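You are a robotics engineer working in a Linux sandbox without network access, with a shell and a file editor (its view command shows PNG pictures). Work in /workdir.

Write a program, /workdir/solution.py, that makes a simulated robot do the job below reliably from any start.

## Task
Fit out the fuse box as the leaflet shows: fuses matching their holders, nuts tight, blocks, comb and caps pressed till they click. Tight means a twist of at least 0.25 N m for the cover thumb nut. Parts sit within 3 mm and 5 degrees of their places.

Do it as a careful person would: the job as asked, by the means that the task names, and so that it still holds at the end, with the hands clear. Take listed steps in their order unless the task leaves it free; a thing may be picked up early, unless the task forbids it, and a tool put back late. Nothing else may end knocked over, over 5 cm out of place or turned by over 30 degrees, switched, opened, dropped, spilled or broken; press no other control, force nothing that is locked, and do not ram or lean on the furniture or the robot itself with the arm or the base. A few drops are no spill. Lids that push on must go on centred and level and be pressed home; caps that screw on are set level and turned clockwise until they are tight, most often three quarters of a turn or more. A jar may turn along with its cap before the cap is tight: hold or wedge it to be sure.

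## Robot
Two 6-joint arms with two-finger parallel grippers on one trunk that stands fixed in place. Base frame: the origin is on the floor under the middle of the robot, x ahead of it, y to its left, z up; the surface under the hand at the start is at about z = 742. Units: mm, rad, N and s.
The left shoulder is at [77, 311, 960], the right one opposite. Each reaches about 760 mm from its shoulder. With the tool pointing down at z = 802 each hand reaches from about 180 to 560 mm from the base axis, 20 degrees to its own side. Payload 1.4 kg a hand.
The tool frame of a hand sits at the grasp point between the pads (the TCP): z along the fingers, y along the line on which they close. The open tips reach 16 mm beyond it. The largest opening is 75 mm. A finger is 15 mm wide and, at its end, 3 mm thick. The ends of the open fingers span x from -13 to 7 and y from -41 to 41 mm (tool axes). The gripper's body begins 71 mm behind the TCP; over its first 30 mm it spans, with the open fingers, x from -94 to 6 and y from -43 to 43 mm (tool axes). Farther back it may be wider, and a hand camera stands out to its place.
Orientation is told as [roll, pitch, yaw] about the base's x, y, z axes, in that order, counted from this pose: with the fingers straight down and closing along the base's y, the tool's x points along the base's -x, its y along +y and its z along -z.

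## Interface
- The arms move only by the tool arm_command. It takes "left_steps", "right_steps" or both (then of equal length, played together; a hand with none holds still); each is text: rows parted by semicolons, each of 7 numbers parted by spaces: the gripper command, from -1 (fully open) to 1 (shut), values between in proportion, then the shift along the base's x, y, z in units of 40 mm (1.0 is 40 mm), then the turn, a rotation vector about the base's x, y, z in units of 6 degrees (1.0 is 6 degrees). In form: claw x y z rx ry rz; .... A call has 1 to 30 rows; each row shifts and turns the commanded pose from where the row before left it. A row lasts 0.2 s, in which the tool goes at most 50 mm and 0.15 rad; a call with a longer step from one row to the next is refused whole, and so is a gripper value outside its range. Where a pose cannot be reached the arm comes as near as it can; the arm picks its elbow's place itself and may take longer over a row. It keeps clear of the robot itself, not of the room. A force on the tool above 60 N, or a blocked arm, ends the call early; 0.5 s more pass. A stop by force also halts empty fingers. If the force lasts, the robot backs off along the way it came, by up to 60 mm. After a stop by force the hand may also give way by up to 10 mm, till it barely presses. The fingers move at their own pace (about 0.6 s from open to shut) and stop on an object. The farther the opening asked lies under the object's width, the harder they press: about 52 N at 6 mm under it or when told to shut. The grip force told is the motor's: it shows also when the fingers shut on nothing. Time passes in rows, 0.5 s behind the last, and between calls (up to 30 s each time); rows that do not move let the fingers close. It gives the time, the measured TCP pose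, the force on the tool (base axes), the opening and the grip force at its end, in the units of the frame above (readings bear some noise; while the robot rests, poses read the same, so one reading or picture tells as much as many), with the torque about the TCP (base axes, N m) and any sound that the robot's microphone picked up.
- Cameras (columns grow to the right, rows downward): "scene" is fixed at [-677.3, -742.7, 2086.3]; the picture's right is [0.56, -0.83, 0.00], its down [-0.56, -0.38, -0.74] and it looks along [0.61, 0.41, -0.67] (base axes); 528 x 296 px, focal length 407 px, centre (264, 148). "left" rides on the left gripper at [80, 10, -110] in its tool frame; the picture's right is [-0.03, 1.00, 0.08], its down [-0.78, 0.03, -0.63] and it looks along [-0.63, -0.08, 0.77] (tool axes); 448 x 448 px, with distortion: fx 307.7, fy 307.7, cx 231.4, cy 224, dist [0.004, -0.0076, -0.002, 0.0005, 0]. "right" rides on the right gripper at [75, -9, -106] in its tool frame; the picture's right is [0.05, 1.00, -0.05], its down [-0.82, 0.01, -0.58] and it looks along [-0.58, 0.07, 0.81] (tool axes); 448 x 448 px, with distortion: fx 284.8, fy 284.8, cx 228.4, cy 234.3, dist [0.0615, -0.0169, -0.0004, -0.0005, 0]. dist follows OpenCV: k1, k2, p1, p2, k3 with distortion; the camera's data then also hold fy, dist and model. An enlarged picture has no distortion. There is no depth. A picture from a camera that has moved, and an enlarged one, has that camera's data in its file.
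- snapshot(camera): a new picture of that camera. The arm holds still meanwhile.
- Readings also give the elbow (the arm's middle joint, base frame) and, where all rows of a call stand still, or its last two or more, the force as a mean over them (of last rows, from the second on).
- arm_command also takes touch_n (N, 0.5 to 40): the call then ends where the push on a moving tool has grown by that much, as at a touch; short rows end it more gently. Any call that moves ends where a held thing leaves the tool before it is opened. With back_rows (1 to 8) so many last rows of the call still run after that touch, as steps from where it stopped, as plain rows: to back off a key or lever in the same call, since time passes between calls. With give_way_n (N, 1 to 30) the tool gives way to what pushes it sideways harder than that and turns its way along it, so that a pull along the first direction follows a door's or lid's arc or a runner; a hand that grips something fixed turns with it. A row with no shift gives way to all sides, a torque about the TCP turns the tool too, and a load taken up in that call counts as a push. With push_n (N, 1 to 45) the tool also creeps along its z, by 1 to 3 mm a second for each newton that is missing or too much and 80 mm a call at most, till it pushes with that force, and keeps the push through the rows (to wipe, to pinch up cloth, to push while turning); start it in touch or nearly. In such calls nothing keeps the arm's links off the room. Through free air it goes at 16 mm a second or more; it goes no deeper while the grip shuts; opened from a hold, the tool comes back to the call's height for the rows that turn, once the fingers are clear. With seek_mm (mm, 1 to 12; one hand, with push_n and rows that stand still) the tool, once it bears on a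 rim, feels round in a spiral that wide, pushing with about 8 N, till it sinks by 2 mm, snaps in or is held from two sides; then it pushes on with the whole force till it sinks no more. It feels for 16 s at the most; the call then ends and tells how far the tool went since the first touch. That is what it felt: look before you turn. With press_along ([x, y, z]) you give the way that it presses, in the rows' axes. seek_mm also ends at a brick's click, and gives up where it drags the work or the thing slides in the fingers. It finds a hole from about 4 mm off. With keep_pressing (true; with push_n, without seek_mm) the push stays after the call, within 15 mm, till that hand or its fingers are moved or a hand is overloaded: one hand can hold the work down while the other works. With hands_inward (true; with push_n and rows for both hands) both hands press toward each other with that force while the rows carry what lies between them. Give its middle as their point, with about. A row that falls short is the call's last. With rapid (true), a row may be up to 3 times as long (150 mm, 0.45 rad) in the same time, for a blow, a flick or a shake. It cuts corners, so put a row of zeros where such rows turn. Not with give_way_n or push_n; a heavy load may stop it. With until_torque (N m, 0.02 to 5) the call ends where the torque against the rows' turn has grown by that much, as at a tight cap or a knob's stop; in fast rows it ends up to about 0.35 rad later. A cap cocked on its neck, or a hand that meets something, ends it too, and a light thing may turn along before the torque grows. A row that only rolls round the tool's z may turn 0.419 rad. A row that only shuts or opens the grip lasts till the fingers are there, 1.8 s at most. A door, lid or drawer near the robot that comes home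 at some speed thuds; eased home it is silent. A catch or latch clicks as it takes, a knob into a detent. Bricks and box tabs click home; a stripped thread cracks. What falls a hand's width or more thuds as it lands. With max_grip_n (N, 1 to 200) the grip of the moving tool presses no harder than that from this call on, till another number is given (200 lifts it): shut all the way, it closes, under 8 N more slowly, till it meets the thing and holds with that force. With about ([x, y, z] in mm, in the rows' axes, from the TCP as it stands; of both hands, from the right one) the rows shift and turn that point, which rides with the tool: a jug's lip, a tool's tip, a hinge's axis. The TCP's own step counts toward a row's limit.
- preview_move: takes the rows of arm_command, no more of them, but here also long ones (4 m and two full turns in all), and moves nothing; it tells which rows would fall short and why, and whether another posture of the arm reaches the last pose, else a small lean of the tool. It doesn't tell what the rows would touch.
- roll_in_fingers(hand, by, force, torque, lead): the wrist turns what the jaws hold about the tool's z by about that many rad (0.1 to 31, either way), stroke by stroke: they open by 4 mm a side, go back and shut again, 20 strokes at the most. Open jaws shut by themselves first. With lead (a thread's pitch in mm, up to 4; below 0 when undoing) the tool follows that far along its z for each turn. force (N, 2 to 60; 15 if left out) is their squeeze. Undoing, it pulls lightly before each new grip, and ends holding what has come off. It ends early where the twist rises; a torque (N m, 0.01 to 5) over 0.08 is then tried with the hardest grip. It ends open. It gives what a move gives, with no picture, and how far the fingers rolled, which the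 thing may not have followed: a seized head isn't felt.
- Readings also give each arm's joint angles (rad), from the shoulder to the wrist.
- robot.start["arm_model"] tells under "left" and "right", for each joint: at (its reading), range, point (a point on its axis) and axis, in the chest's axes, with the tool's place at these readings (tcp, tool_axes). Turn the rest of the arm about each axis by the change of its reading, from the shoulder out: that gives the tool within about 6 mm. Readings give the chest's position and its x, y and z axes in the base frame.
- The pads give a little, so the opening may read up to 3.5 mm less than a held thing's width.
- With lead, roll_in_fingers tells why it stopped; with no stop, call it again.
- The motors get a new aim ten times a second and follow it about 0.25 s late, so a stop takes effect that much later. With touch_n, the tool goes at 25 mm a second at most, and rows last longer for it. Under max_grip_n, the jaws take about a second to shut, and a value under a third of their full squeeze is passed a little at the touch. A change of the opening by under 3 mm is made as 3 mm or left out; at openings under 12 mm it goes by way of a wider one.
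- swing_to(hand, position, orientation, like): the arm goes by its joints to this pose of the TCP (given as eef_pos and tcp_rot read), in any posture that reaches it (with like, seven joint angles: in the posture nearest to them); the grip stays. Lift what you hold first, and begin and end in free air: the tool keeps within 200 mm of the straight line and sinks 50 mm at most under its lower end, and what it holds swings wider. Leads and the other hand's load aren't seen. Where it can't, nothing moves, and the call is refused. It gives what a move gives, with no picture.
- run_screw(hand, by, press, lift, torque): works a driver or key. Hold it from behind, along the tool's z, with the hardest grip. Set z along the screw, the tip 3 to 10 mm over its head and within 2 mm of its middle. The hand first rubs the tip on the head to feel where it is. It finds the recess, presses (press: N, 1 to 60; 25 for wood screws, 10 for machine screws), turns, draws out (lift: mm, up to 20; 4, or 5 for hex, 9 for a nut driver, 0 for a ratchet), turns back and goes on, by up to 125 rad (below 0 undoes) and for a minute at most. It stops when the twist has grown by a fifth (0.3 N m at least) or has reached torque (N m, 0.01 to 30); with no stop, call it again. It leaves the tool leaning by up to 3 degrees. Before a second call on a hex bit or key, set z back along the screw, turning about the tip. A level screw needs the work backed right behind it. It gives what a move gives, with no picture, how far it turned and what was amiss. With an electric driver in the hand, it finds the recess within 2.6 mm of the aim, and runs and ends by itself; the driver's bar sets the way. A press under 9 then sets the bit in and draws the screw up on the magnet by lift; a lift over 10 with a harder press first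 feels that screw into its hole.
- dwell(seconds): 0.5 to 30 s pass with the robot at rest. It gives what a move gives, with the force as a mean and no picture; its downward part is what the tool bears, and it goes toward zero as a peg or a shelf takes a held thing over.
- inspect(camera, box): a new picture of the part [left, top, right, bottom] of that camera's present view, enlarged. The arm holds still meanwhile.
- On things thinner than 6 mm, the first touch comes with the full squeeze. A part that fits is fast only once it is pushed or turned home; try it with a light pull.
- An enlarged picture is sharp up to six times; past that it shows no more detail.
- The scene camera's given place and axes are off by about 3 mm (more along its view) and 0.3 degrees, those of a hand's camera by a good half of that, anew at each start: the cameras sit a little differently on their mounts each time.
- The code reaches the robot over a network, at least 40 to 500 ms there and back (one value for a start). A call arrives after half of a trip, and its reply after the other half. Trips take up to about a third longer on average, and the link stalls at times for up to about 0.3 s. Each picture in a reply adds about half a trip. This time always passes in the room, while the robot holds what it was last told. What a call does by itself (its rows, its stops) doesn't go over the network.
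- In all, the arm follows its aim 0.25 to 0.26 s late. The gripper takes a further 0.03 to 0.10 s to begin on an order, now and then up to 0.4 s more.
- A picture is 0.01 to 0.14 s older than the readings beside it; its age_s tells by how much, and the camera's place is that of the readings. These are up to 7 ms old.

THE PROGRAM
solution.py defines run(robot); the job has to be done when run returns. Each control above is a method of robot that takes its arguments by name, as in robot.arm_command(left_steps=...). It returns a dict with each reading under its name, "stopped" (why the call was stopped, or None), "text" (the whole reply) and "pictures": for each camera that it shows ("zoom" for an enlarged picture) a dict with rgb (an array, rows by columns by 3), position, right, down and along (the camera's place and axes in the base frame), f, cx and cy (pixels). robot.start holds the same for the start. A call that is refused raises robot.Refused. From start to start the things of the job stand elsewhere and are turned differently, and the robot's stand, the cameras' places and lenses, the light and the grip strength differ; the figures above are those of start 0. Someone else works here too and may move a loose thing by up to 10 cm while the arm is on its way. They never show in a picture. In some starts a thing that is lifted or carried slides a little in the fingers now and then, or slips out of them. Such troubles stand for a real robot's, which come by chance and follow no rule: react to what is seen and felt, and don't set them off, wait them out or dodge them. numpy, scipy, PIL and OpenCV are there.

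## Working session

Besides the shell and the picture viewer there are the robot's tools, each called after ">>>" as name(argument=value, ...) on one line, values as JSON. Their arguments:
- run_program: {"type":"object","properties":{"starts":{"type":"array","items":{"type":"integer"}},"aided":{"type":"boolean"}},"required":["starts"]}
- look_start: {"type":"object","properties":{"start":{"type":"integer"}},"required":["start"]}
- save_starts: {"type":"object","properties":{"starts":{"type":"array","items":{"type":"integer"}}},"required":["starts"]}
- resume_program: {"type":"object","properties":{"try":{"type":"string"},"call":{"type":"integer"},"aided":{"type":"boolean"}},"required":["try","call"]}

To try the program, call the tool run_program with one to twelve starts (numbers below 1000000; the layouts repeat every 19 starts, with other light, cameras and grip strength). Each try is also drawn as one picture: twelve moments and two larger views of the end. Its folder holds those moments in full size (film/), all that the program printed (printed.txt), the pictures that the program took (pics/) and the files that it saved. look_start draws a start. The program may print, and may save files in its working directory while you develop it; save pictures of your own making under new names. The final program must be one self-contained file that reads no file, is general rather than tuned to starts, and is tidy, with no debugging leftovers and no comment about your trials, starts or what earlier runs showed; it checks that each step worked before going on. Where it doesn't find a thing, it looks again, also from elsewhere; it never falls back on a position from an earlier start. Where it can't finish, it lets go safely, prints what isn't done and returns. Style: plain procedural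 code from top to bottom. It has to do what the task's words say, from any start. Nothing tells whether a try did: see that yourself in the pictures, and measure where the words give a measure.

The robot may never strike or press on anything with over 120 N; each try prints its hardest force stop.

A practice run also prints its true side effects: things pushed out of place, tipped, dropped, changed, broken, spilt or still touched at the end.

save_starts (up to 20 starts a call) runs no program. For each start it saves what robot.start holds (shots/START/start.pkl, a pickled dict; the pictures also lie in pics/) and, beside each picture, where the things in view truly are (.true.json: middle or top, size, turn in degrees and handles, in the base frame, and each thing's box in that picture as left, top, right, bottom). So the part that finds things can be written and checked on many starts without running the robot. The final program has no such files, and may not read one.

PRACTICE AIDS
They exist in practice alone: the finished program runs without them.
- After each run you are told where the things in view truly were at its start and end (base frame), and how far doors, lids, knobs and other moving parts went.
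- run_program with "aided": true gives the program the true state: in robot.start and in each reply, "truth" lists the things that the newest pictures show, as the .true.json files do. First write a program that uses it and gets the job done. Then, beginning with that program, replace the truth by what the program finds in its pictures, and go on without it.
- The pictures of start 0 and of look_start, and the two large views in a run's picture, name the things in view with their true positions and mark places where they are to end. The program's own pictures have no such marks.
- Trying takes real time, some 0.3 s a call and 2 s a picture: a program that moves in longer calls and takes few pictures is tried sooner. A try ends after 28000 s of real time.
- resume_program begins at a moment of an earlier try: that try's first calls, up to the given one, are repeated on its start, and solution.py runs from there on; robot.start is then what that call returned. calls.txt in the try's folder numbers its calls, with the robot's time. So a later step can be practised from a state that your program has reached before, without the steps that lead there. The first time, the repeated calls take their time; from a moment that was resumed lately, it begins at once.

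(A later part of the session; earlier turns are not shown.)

View /workdir/runs/057_start466/film.png

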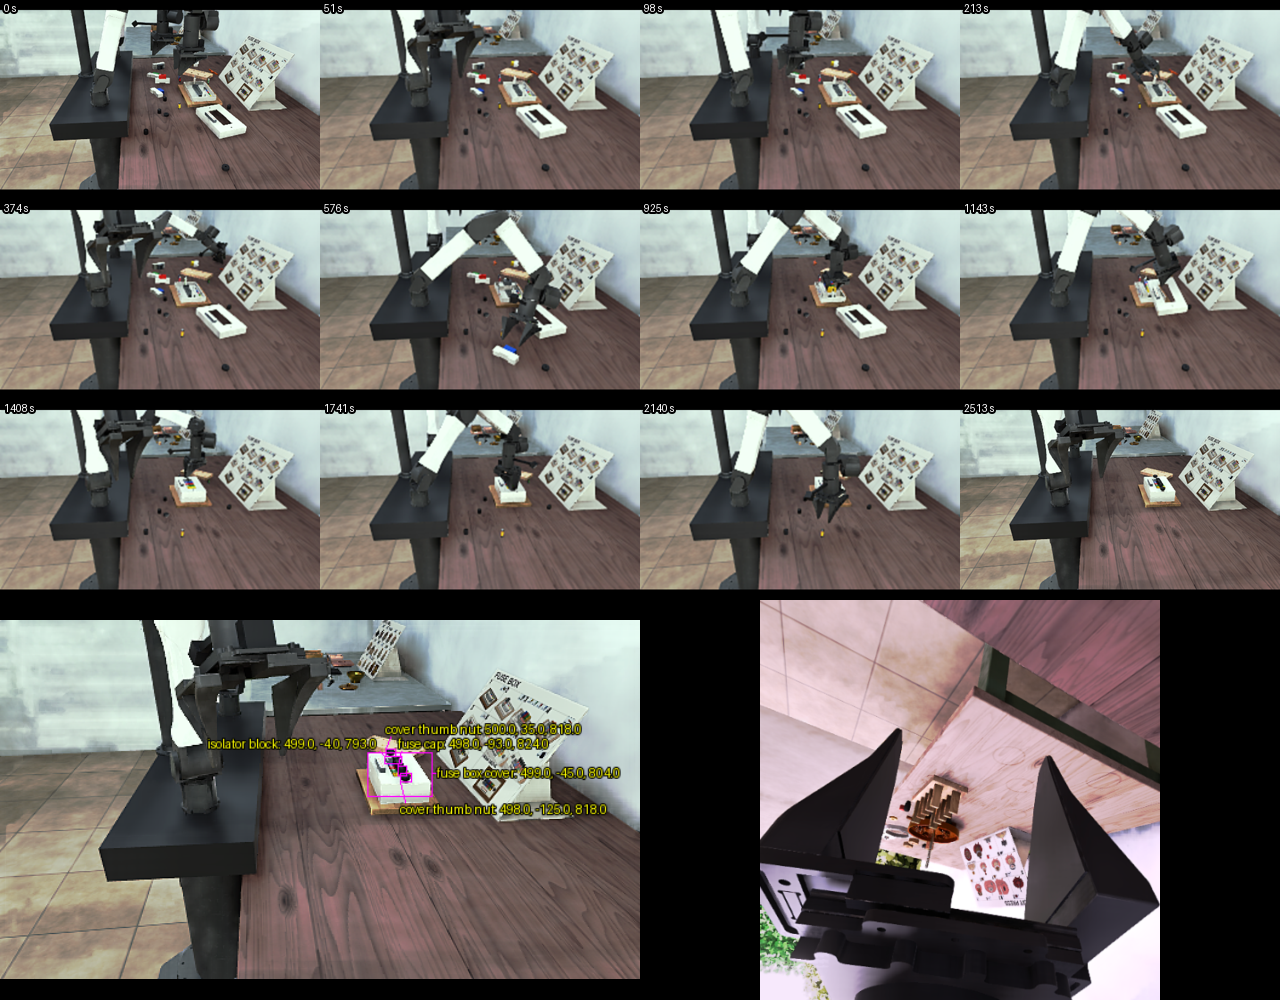

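View /workdir/runs/057_start460/film.png

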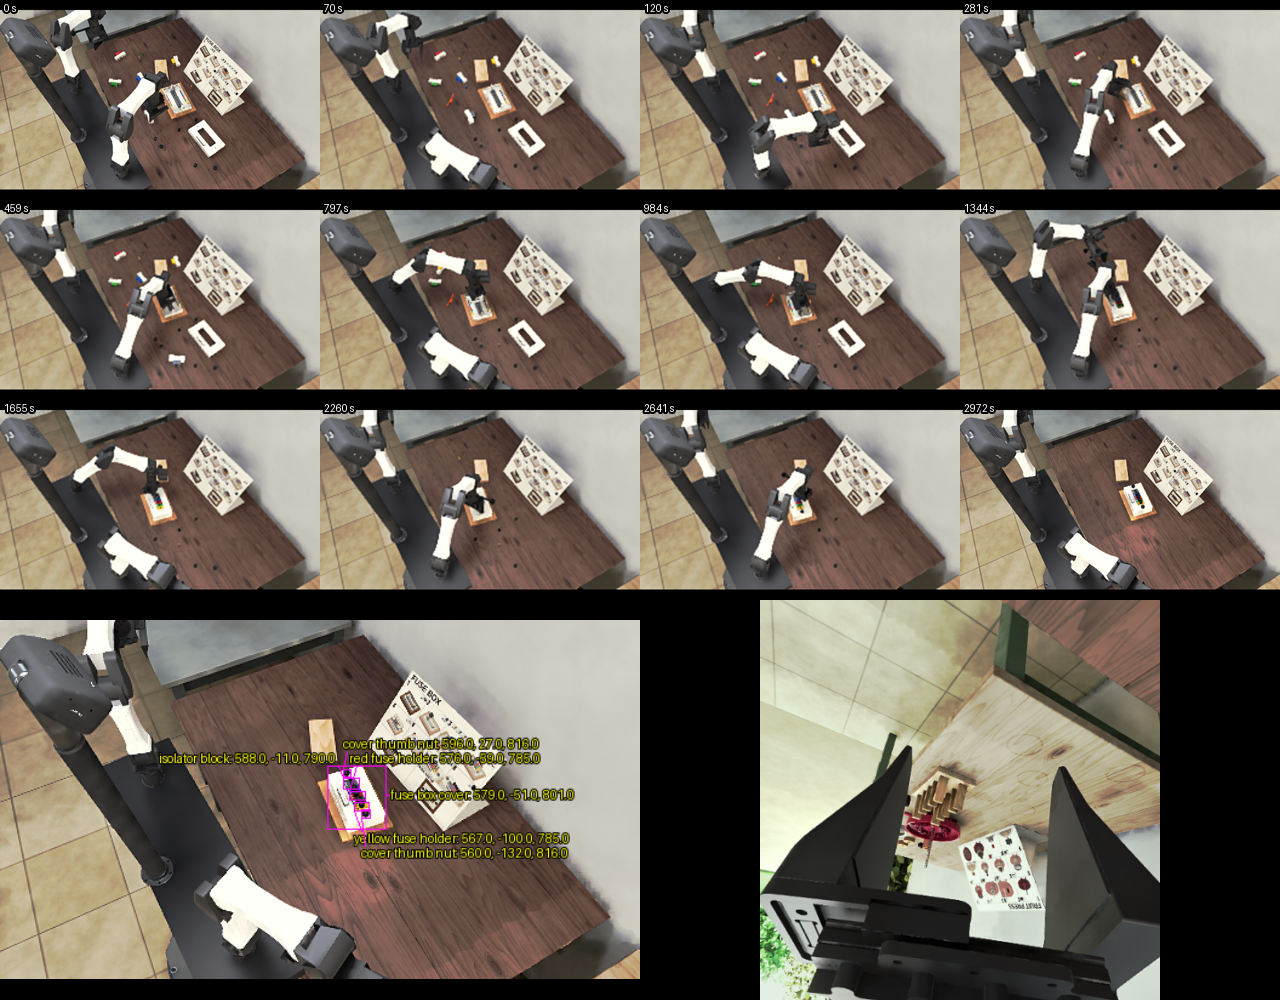

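```bash
cd /workdir && cmp solution.py final_057.py && echo same && wc -l solution.py && ls | head -80
```

```text
same
2363 solution.py
ck.txt
final.py
final_053.py
final_057.py
pics
runs
shots
solution.py
src
src_035
src_039
src_041
src_043
src_044
src_045
src_046
src_047
src_048
src_049
src_051
src_053
src_055
src_057
start0
tools
v
```

>>> run_program(starts=[472,473,474,475,476,477,478], aided=false)

```text
start 472: the program ran to its end; ended at 2385 s after 1707 calls; force stops 0; side effects: none; picture: runs/058_start472/film.png
truly, at the start (base frame, mm): blue cartridge fuse middle [400.0, 411.0, 754.0], turned -156.0 degrees; red cartridge fuse middle [657.0, 208.0, 754.0], turned 176.0 degrees; green cartridge fuse middle [702.0, 193.0, 754.0], turned 128.0 degrees; yellow cartridge fuse middle [711.0, 88.0, 754.0], turned -27.0 degrees; fuse box cover middle [572.0, -135.0, 757.0], turned -80.0 degrees; blue fuse holder middle [425.0, 351.0, 746.0], turned 102.0 degrees; fuse cap middle [396.0, -3.0, 745.0], turned 59.0 degrees; red fuse holder middle [367.0, 529.0, 746.0], turned -115.0 degrees; fuse cap middle [652.0, -283.0, 745.0], turned -173.0 degrees; green fuse holder middle [317.0, 374.0, 746.0], turned -65.0 degrees; fuse cap middle [413.0, -94.0, 745.0], turned -12.0 degrees; yellow fuse holder middle [302.0, 264.0, 746.0], turned 128.0 degrees; fuse cap middle [365.0, -261.0, 745.0], turned 154.0 degrees; isolator block middle [459.0, 276.0, 766.0], turned -80.0 degrees; busbar comb middle [514.0, 593.0, 740.0], turned -17.0 degrees; cover thumb nut middle [428.0, -181.0, 742.0], turned 88.0 degrees
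truly, at the end (base frame, mm): blue cartridge fuse middle [489.0, 116.0, 806.0], turned 152.0 degrees; red cartridge fuse middle [495.0, 95.0, 806.0], turned -61.0 degrees; green cartridge fuse middle [501.0, 75.0, 806.0], turned 61.0 degrees; yellow cartridge fuse middle [507.0, 55.0, 806.0], turned -119.0 degrees; fuse box cover middle [495.0, 103.0, 801.0], turned -74.0 degrees; blue fuse holder middle [490.0, 117.0, 785.0], turned -74.0 degrees; fuse cap middle [496.0, 95.0, 822.0], turned 32.0 degrees; red fuse holder middle [496.0, 96.0, 785.0], turned -74.0 degrees; fuse cap middle [508.0, 55.0, 822.0], turned -76.0 degrees; green fuse holder middle [501.0, 75.0, 785.0], turned -74.0 degrees; fuse cap middle [490.0, 117.0, 822.0], turned -134.0 degrees; yellow fuse holder middle [508.0, 55.0, 785.0], turned -74.0 degrees; fuse cap middle [501.0, 75.0, 822.0], turned -8.0 degrees; isolator block middle [483.0, 144.0, 789.0], turned -75.0 degrees; cover thumb nut middle [516.0, 24.0, 816.0], turned -117.0 degrees; cover thumb nut middle [472.0, 182.0, 816.0], turned -18.0 degrees
Fitted: isolator
Fitted: blue holder
Fitted: red holder
Fitted: green holder
Fitted: yellow holder
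Fitted: comb
Fitted: cover
Tight after 5.4 turns, at 0.47 N m.
Fitted: nut
Tight after 5.4 turns, at 0.51 N m.
Fitted: nut
Fitted: blue fuse
Fitted: red fuse
Fitted: green fuse
Fitted: yellow fuse
Fitted: cap
Fitted: cap
Fitted: cap
Fitted: cap
The fuse box is fitted out.

start 473: the program ran to its end; ended at 2914 s after 1850 calls; force stops 0; side effects: none; picture: runs/058_start473/film.png
truly, at the start (base frame, mm): blue cartridge fuse middle [501.0, 358.0, 756.0], turned -115.0 degrees; red cartridge fuse middle [708.0, -207.0, 756.0], turned -52.0 degrees; green cartridge fuse middle [458.0, 270.0, 756.0], turned -96.0 degrees; yellow cartridge fuse middle [622.0, 392.0, 756.0], turned -50.0 degrees; fuse box cover middle [678.0, -357.0, 760.0], turned -79.0 degrees; blue fuse holder middle [475.0, 405.0, 748.0], turned 67.0 degrees; fuse cap middle [415.0, -364.0, 748.0], turned 32.0 degrees; red fuse holder middle [411.0, 289.0, 748.0], turned 3.0 degrees; fuse cap middle [424.0, -32.0, 748.0], turned -172.0 degrees; green fuse holder middle [766.0, 427.0, 748.0], turned -172.0 degrees; fuse cap middle [418.0, -263.0, 748.0], turned 8.0 degrees; yellow fuse holder middle [517.0, 130.0, 748.0], turned 159.0 degrees; fuse cap middle [427.0, -432.0, 748.0], turned -179.0 degrees; isolator block middle [385.0, 56.0, 755.0], turned -148.0 degrees; busbar comb middle [765.0, 197.0, 743.0], turned 12.0 degrees; cover thumb nut middle [437.0, -92.0, 745.0], turned -51.0 degrees
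truly, at the end (base frame, mm): blue cartridge fuse middle [561.0, -89.0, 808.0], turned 179.0 degrees; red cartridge fuse middle [558.0, -110.0, 808.0], turned 117.0 degrees; green cartridge fuse middle [555.0, -130.0, 808.0], turned -157.0 degrees; yellow cartridge fuse middle [552.0, -150.0, 808.0], turned 29.0 degrees; fuse box cover middle [561.0, -104.0, 802.0], turned -100.0 degrees; blue fuse holder middle [562.0, -89.0, 787.0], turned -99.0 degrees; fuse cap middle [552.0, -151.0, 823.0], turned -103.0 degrees; red fuse holder middle [559.0, -110.0, 787.0], turned -99.0 degrees; fuse cap middle [562.0, -89.0, 823.0], turned -6.0 degrees; green fuse holder middle [555.0, -130.0, 787.0], turned -99.0 degrees; fuse cap middle [559.0, -109.0, 823.0], turned -3.0 degrees; yellow fuse holder middle [552.0, -151.0, 787.0], turned -99.0 degrees; fuse cap middle [555.0, -130.0, 823.0], turned 63.0 degrees; isolator block middle [567.0, -62.0, 791.0], turned -99.0 degrees; busbar comb middle [594.0, -112.0, 794.0], turned -99.0 degrees; cover thumb nut middle [573.0, -24.0, 817.0], turned 41.0 degrees
Fitted: isolator
Fitted: blue holder
Fitted: red holder
Fitted: green holder
Fitted: yellow holder
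Fitted: comb
Fitted: cover
Tight after 7.6 turns, at 0.48 N m.
Fitted: nut
Trying again: the arm did not get there
Tight after 7.7 turns, at 0.53 N m.
Fitted: nut
Fitted: blue fuse
Fitted: red fuse
Fitted: green fuse
Fitted: yellow fuse
Fitted: cap
Fitted: cap
Fitted: cap
Fitted: cap
The fuse box is fitted out.

start 474: the program ran to its end; ended at 2659 s after 1693 calls; force stops 1, the hardest at 60 N; side effects: none; picture: runs/058_start474/film.png
truly, at the start (base frame, mm): blue cartridge fuse middle [413.0, -144.0, 748.0], turned 130.0 degrees; red cartridge fuse middle [660.0, -214.0, 748.0], turned 111.0 degrees; green cartridge fuse middle [762.0, 298.0, 748.0], turned 129.0 degrees; fuse box cover middle [673.0, -403.0, 752.0], turned -112.0 degrees; blue fuse holder middle [487.0, 155.0, 741.0], turned -69.0 degrees; fuse cap middle [394.0, -479.0, 740.0], turned -56.0 degrees; red fuse holder middle [394.0, 19.0, 741.0], turned 169.0 degrees; fuse cap middle [413.0, -359.0, 740.0], turned 91.0 degrees; green fuse holder middle [509.0, 64.0, 756.0], turned 79.0 degrees; fuse cap middle [458.0, -377.0, 740.0], turned -26.0 degrees; yellow fuse holder middle [362.0, 207.0, 741.0], turned 115.0 degrees; fuse cap middle [460.0, -519.0, 740.0], turned 123.0 degrees; isolator block middle [436.0, 329.0, 760.0], turned 78.0 degrees; busbar comb middle [491.0, 444.0, 735.0], turned 37.0 degrees; cover thumb nut middle [236.0, -457.0, 737.0], turned -157.0 degrees; cover thumb nut middle [441.0, -315.0, 737.0], turned 93.0 degrees
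truly, at the end (base frame, mm): green cartridge fuse middle [561.0, -123.0, 801.0], turned -48.0 degrees; fuse box cover middle [564.0, -96.0, 795.0], turned -93.0 degrees; blue fuse holder middle [565.0, -81.0, 780.0], turned -93.0 degrees; fuse cap middle [565.0, -81.0, 816.0], turned -163.0 degrees; red fuse holder middle [563.0, -102.0, 780.0], turned -93.0 degrees; fuse cap middle [562.0, -123.0, 816.0], turned -29.0 degrees; green fuse holder middle [562.0, -123.0, 780.0], turned -93.0 degrees; fuse cap middle [561.0, -144.0, 816.0], turned -10.0 degrees; yellow fuse holder middle [561.0, -144.0, 780.0], turned -93.0 degrees; fuse cap middle [563.0, -102.0, 816.0], turned 11.0 degrees; isolator block middle [567.0, -53.0, 784.0], turned -93.0 degrees; busbar comb middle [599.0, -101.0, 787.0], turned -94.0 degrees; cover thumb nut middle [559.0, -177.0, 810.0], turned 151.0 degrees; cover thumb nut middle [569.0, -14.0, 810.0], turned 116.0 degrees
Trying again: stopped in row 3 (left hand): the force on the tool passed its limit at 60 N (the readings are from after the stop); the commanded pose is now the measured one
Fitted: isolator
Fitted: blue holder
Fitted: red holder
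Fitted: green holder
Fitted: yellow holder
Fitted: comb
Fitted: cover
Tight after 5.8 turns, at 0.55 N m.
Fitted: nut
Tight after 5.9 turns, at 0.63 N m.
Fitted: nut
Fitted: blue fuse
Fitted: red fuse
Fitted: green fuse
Fitted: yellow fuse
Fitted: cap
Fitted: cap
Fitted: cap
Fitted: cap
The fuse box is fitted out.

start 475: the program ran to its end; ended at 2850 s after 1805 calls; force stops 0; side effects: none; picture: runs/058_start475/film.png
truly, at the start (base frame, mm): blue cartridge fuse middle [261.0, 94.0, 761.0], turned -180.0 degrees; red cartridge fuse middle [489.0, 199.0, 761.0], turned 162.0 degrees; green cartridge fuse middle [432.0, 102.0, 761.0], turned 7.0 degrees; yellow cartridge fuse middle [516.0, 254.0, 761.0], turned -92.0 degrees; fuse box cover middle [516.0, -317.0, 765.0], turned -105.0 degrees; blue fuse holder middle [341.0, 170.0, 753.0], turned -3.0 degrees; fuse cap middle [419.0, -169.0, 753.0], turned 125.0 degrees; red fuse holder middle [413.0, 288.0, 753.0], turned -28.0 degrees; green fuse holder middle [613.0, 391.0, 753.0], turned 39.0 degrees; fuse cap middle [338.0, -144.0, 753.0], turned -1.0 degrees; yellow fuse holder middle [397.0, 24.0, 753.0], turned -1.0 degrees; fuse cap middle [324.0, -281.0, 753.0], turned 19.0 degrees; isolator block middle [494.0, 139.0, 774.0], turned -99.0 degrees; busbar comb middle [710.0, 249.0, 747.0], turned 73.0 degrees; cover thumb nut middle [395.0, -278.0, 749.0], turned -25.0 degrees; cover thumb nut middle [442.0, -458.0, 749.0], turned 48.0 degrees
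truly, at the end (base frame, mm): red cartridge fuse middle [539.0, -48.0, 817.0], turned 118.0 degrees; green cartridge fuse middle [541.0, -70.0, 817.0], turned 143.0 degrees; fuse box cover middle [539.0, -40.0, 811.0], turned -84.0 degrees; blue fuse holder middle [536.0, -25.0, 795.0], turned -84.0 degrees; fuse cap middle [539.0, -48.0, 834.0], turned -20.0 degrees; red fuse holder middle [539.0, -48.0, 795.0], turned -84.0 degrees; fuse cap middle [543.0, -93.0, 834.0], turned -92.0 degrees; green fuse holder middle [541.0, -70.0, 795.0], turned -84.0 degrees; fuse cap middle [536.0, -25.0, 834.0], turned -142.0 degrees; yellow fuse holder middle [543.0, -93.0, 795.0], turned -84.0 degrees; fuse cap middle [541.0, -70.0, 834.0], turned -36.0 degrees; isolator block middle [533.0, 4.0, 800.0], turned -84.0 degrees; busbar comb middle [577.0, -40.0, 802.0], turned -84.0 degrees; cover thumb nut middle [529.0, 46.0, 828.0], turned 7.0 degrees; cover thumb nut middle [548.0, -128.0, 828.0], turned 38.0 degrees
Fitted: isolator
Fitted: blue holder
Fitted: red holder
Fitted: green holder
Fitted: yellow holder
Fitted: comb
Fitted: cover
Tight after 7.6 turns, at 0.49 N m.
Fitted: nut
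Tight after 7.5 turns, at 0.48 N m.
Fitted: nut
Fitted: blue fuse
Fitted: red fuse
Fitted: green fuse
Fitted: yellow fuse
Fitted: cap
Fitted: cap
Fitted: cap
Fitted: cap
The fuse box is fitted out.

start 476: the program ran to its end; ended at 2422 s after 1612 calls; force stops 0; side effects: none; picture: runs/058_start476/film.png
truly, at the start (base frame, mm): blue cartridge fuse middle [575.0, 506.0, 754.0], turned 88.0 degrees; red cartridge fuse middle [351.0, 164.0, 754.0], turned 94.0 degrees; green cartridge fuse middle [373.0, 309.0, 754.0], turned 36.0 degrees; yellow cartridge fuse middle [528.0, 420.0, 754.0], turned -110.0 degrees; fuse box cover middle [543.0, -195.0, 758.0], turned -77.0 degrees; blue fuse holder middle [459.0, 473.0, 745.0], turned -92.0 degrees; fuse cap middle [457.0, -249.0, 745.0], turned 135.0 degrees; red fuse holder middle [436.0, 368.0, 745.0], turned 96.0 degrees; fuse cap middle [382.0, 184.0, 745.0], turned 81.0 degrees; green fuse holder middle [268.0, 365.0, 745.0], turned 174.0 degrees; yellow fuse holder middle [614.0, 569.0, 745.0], turned -79.0 degrees; fuse cap middle [379.0, -44.0, 745.0], turned -69.0 degrees; isolator block middle [488.0, 275.0, 767.0], turned -108.0 degrees; busbar comb middle [731.0, 316.0, 739.0], turned 59.0 degrees; cover thumb nut middle [363.0, -251.0, 741.0], turned -57.0 degrees; cover thumb nut middle [666.0, 212.0, 741.0], turned -95.0 degrees
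truly, at the end (base frame, mm): blue cartridge fuse middle [524.0, 97.0, 812.0], turned -162.0 degrees; red cartridge fuse middle [526.0, 74.0, 812.0], turned -13.0 degrees; green cartridge fuse middle [527.0, 50.0, 812.0], turned -67.0 degrees; yellow cartridge fuse middle [527.0, 28.0, 812.0], turned -152.0 degrees; fuse box cover middle [526.0, 82.0, 806.0], turned -87.0 degrees; blue fuse holder middle [524.0, 98.0, 789.0], turned -88.0 degrees; fuse cap middle [527.0, 50.0, 830.0], turned 133.0 degrees; red fuse holder middle [526.0, 74.0, 789.0], turned -88.0 degrees; fuse cap middle [528.0, 27.0, 829.0], turned 48.0 degrees; green fuse holder middle [527.0, 51.0, 789.0], turned -88.0 degrees; fuse cap middle [526.0, 74.0, 829.0], turned 22.0 degrees; yellow fuse holder middle [528.0, 27.0, 789.0], turned -88.0 degrees; fuse cap middle [524.0, 97.0, 830.0], turned -7.0 degrees; isolator block middle [523.0, 129.0, 794.0], turned -88.0 degrees; busbar comb middle [565.0, 80.0, 797.0], turned -88.0 degrees; cover thumb nut middle [521.0, 173.0, 823.0], turned 135.0 degrees
Fitted: isolator
Fitted: blue holder
Fitted: red holder
Fitted: green holder
Trying again: stopped in row 4 (left hand): the held thing left the tool; the commanded pose is now the measured one
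Fitted: yellow holder
Fitted: comb
Fitted: cover
Tight after 6.0 turns, at 0.51 N m.
Fitted: nut
Trying again: the arm did not get there
Tight after 5.9 turns, at 0.53 N m.
Fitted: nut
Fitted: blue fuse
Fitted: red fuse
Fitted: green fuse
Fitted: yellow fuse
Fitted: cap
Fitted: cap
Fitted: cap
Fitted: cap
The fuse box is fitted out.

start 477: the program ran to its end; ended at 2568 s after 1660 calls; force stops 0; side effects: none; picture: runs/058_start477/film.png
truly, at the start (base frame, mm): blue cartridge fuse middle [466.0, 400.0, 754.0], turned -46.0 degrees; yellow cartridge fuse middle [289.0, 185.0, 754.0], turned 39.0 degrees; fuse box cover middle [530.0, -151.0, 758.0], turned -79.0 degrees; blue fuse holder middle [413.0, 466.0, 762.0], turned -77.0 degrees; fuse cap middle [631.0, 232.0, 746.0], turned 128.0 degrees; red fuse holder middle [442.0, 316.0, 762.0], turned -53.0 degrees; green fuse holder middle [576.0, 547.0, 746.0], turned -81.0 degrees; fuse cap middle [366.0, -207.0, 746.0], turned -3.0 degrees; yellow fuse holder middle [308.0, 539.0, 746.0], turned -58.0 degrees; fuse cap middle [497.0, -313.0, 746.0], turned 67.0 degrees; isolator block middle [283.0, 373.0, 753.0], turned 78.0 degrees; busbar comb middle [691.0, 450.0, 740.0], turned -3.0 degrees; cover thumb nut middle [376.0, -78.0, 742.0], turned 99.0 degrees; fuse box base middle [511.0, 121.0, 780.0], turned -86.0 degrees; fuse rack middle [564.0, 395.0, 745.0], turned -86.0 degrees
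truly, at the end (base frame, mm): blue cartridge fuse middle [503.0, 137.0, 809.0], turned 108.0 degrees; yellow cartridge fuse middle [507.0, 72.0, 809.0], turned -61.0 degrees; fuse box cover middle [504.0, 123.0, 803.0], turned -86.0 degrees; blue fuse holder middle [504.0, 138.0, 787.0], turned -87.0 degrees; fuse cap middle [504.0, 137.0, 826.0], turned 77.0 degrees; red fuse holder middle [505.0, 115.0, 787.0], turned -87.0 degrees; fuse cap middle [506.0, 93.0, 826.0], turned 33.0 degrees; green fuse holder middle [506.0, 93.0, 787.0], turned -87.0 degrees; fuse cap middle [507.0, 71.0, 826.0], turned -3.0 degrees; yellow fuse holder middle [507.0, 71.0, 787.0], turned -87.0 degrees; fuse cap middle [505.0, 115.0, 826.0], turned -13.0 degrees; isolator block middle [502.0, 167.0, 792.0], turned -87.0 degrees; cover thumb nut middle [509.0, 37.0, 819.0], turned -78.0 degrees; cover thumb nut middle [499.0, 208.0, 819.0], turned 142.0 degrees
Trying again: stopped in row 3 (left hand): the held thing left the tool; the commanded pose is now the measured one
Fitted: isolator
Fitted: blue holder
Fitted: red holder
Fitted: green holder
Fitted: yellow holder
Trying again: stopped in row 3 (right hand): the held thing left the tool; the commanded pose is now the measured one
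Fitted: comb
Fitted: cover
Trying again: the arm did not get there
Tight after 7.6 turns, at 0.50 N m.
Fitted: nut
Tight after 7.5 turns, at 0.54 N m.
Fitted: nut
Fitted: blue fuse
Fitted: red fuse
Fitted: green fuse
Fitted: yellow fuse
Fitted: cap
Fitted: cap
Fitted: cap
Fitted: cap
The fuse box is fitted out.

start 478: the program ran to its end; ended at 2890 s after 1793 calls; force stops 0; side effects: none; picture: runs/058_start478/film.png
truly, at the start (base frame, mm): blue cartridge fuse middle [473.0, 571.0, 755.0], turned -37.0 degrees; red cartridge fuse middle [744.0, 141.0, 755.0], turned 169.0 degrees; green cartridge fuse middle [426.0, 454.0, 755.0], turned 8.0 degrees; yellow cartridge fuse middle [412.0, 397.0, 755.0], turned -107.0 degrees; fuse box cover middle [609.0, -160.0, 759.0], turned -84.0 degrees; blue fuse holder middle [340.0, 527.0, 747.0], turned -3.0 degrees; fuse cap middle [717.0, -72.0, 746.0], turned -124.0 degrees; red fuse holder middle [420.0, 306.0, 747.0], turned 2.0 degrees; fuse cap middle [741.0, -273.0, 746.0], turned -118.0 degrees; green fuse holder middle [436.0, 81.0, 747.0], turned 138.0 degrees; yellow fuse holder middle [670.0, 605.0, 747.0], turned -149.0 degrees; fuse cap middle [439.0, -301.0, 746.0], turned 118.0 degrees; isolator block middle [520.0, 297.0, 768.0], turned -98.0 degrees; busbar comb middle [506.0, 408.0, 741.0], turned 143.0 degrees; cover thumb nut middle [586.0, -303.0, 743.0], turned -44.0 degrees; cover thumb nut middle [479.0, -46.0, 743.0], turned -47.0 degrees
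truly, at the end (base frame, mm): blue cartridge fuse middle [582.0, 158.0, 811.0], turned -85.0 degrees; green cartridge fuse middle [596.0, 116.0, 811.0], turned 34.0 degrees; yellow cartridge fuse middle [604.0, 94.0, 811.0], turned 132.0 degrees; fuse box cover middle [588.0, 144.0, 805.0], turned -71.0 degrees; blue fuse holder middle [583.0, 158.0, 789.0], turned -71.0 degrees; fuse cap middle [605.0, 94.0, 827.0], turned -55.0 degrees; red fuse holder middle [590.0, 137.0, 788.0], turned -71.0 degrees; fuse cap middle [597.0, 116.0, 827.0], turned -1.0 degrees; green fuse holder middle [597.0, 116.0, 788.0], turned -71.0 degrees; fuse cap middle [590.0, 137.0, 827.0], turned -98.0 degrees; yellow fuse holder middle [605.0, 94.0, 788.0], turned -71.0 degrees; fuse cap middle [583.0, 158.0, 828.0], turned 125.0 degrees; isolator block middle [573.0, 187.0, 793.0], turned -71.0 degrees; busbar comb middle [625.0, 153.0, 796.0], turned -71.0 degrees; cover thumb nut middle [616.0, 61.0, 821.0], turned 166.0 degrees; cover thumb nut middle [560.0, 227.0, 821.0], turned 4.0 degrees
Fitted: isolator
Trying again: stopped in row 3 (left hand): the held thing left the tool; the commanded pose is now the measured one
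Fitted: blue holder
Fitted: red holder
Fitted: green holder
Fitted: yellow holder
Fitted: comb
Fitted: cover
Tight after 5.8 turns, at 0.57 N m.
Fitted: nut
Tight after 6.1 turns, at 0.47 N m.
Fitted: nut
Fitted: blue fuse
Fitted: red fuse
Fitted: green fuse
Fitted: yellow fuse
Fitted: cap
Fitted: cap
Fitted: cap
Fitted: cap
The fuse box is fitted out.
```

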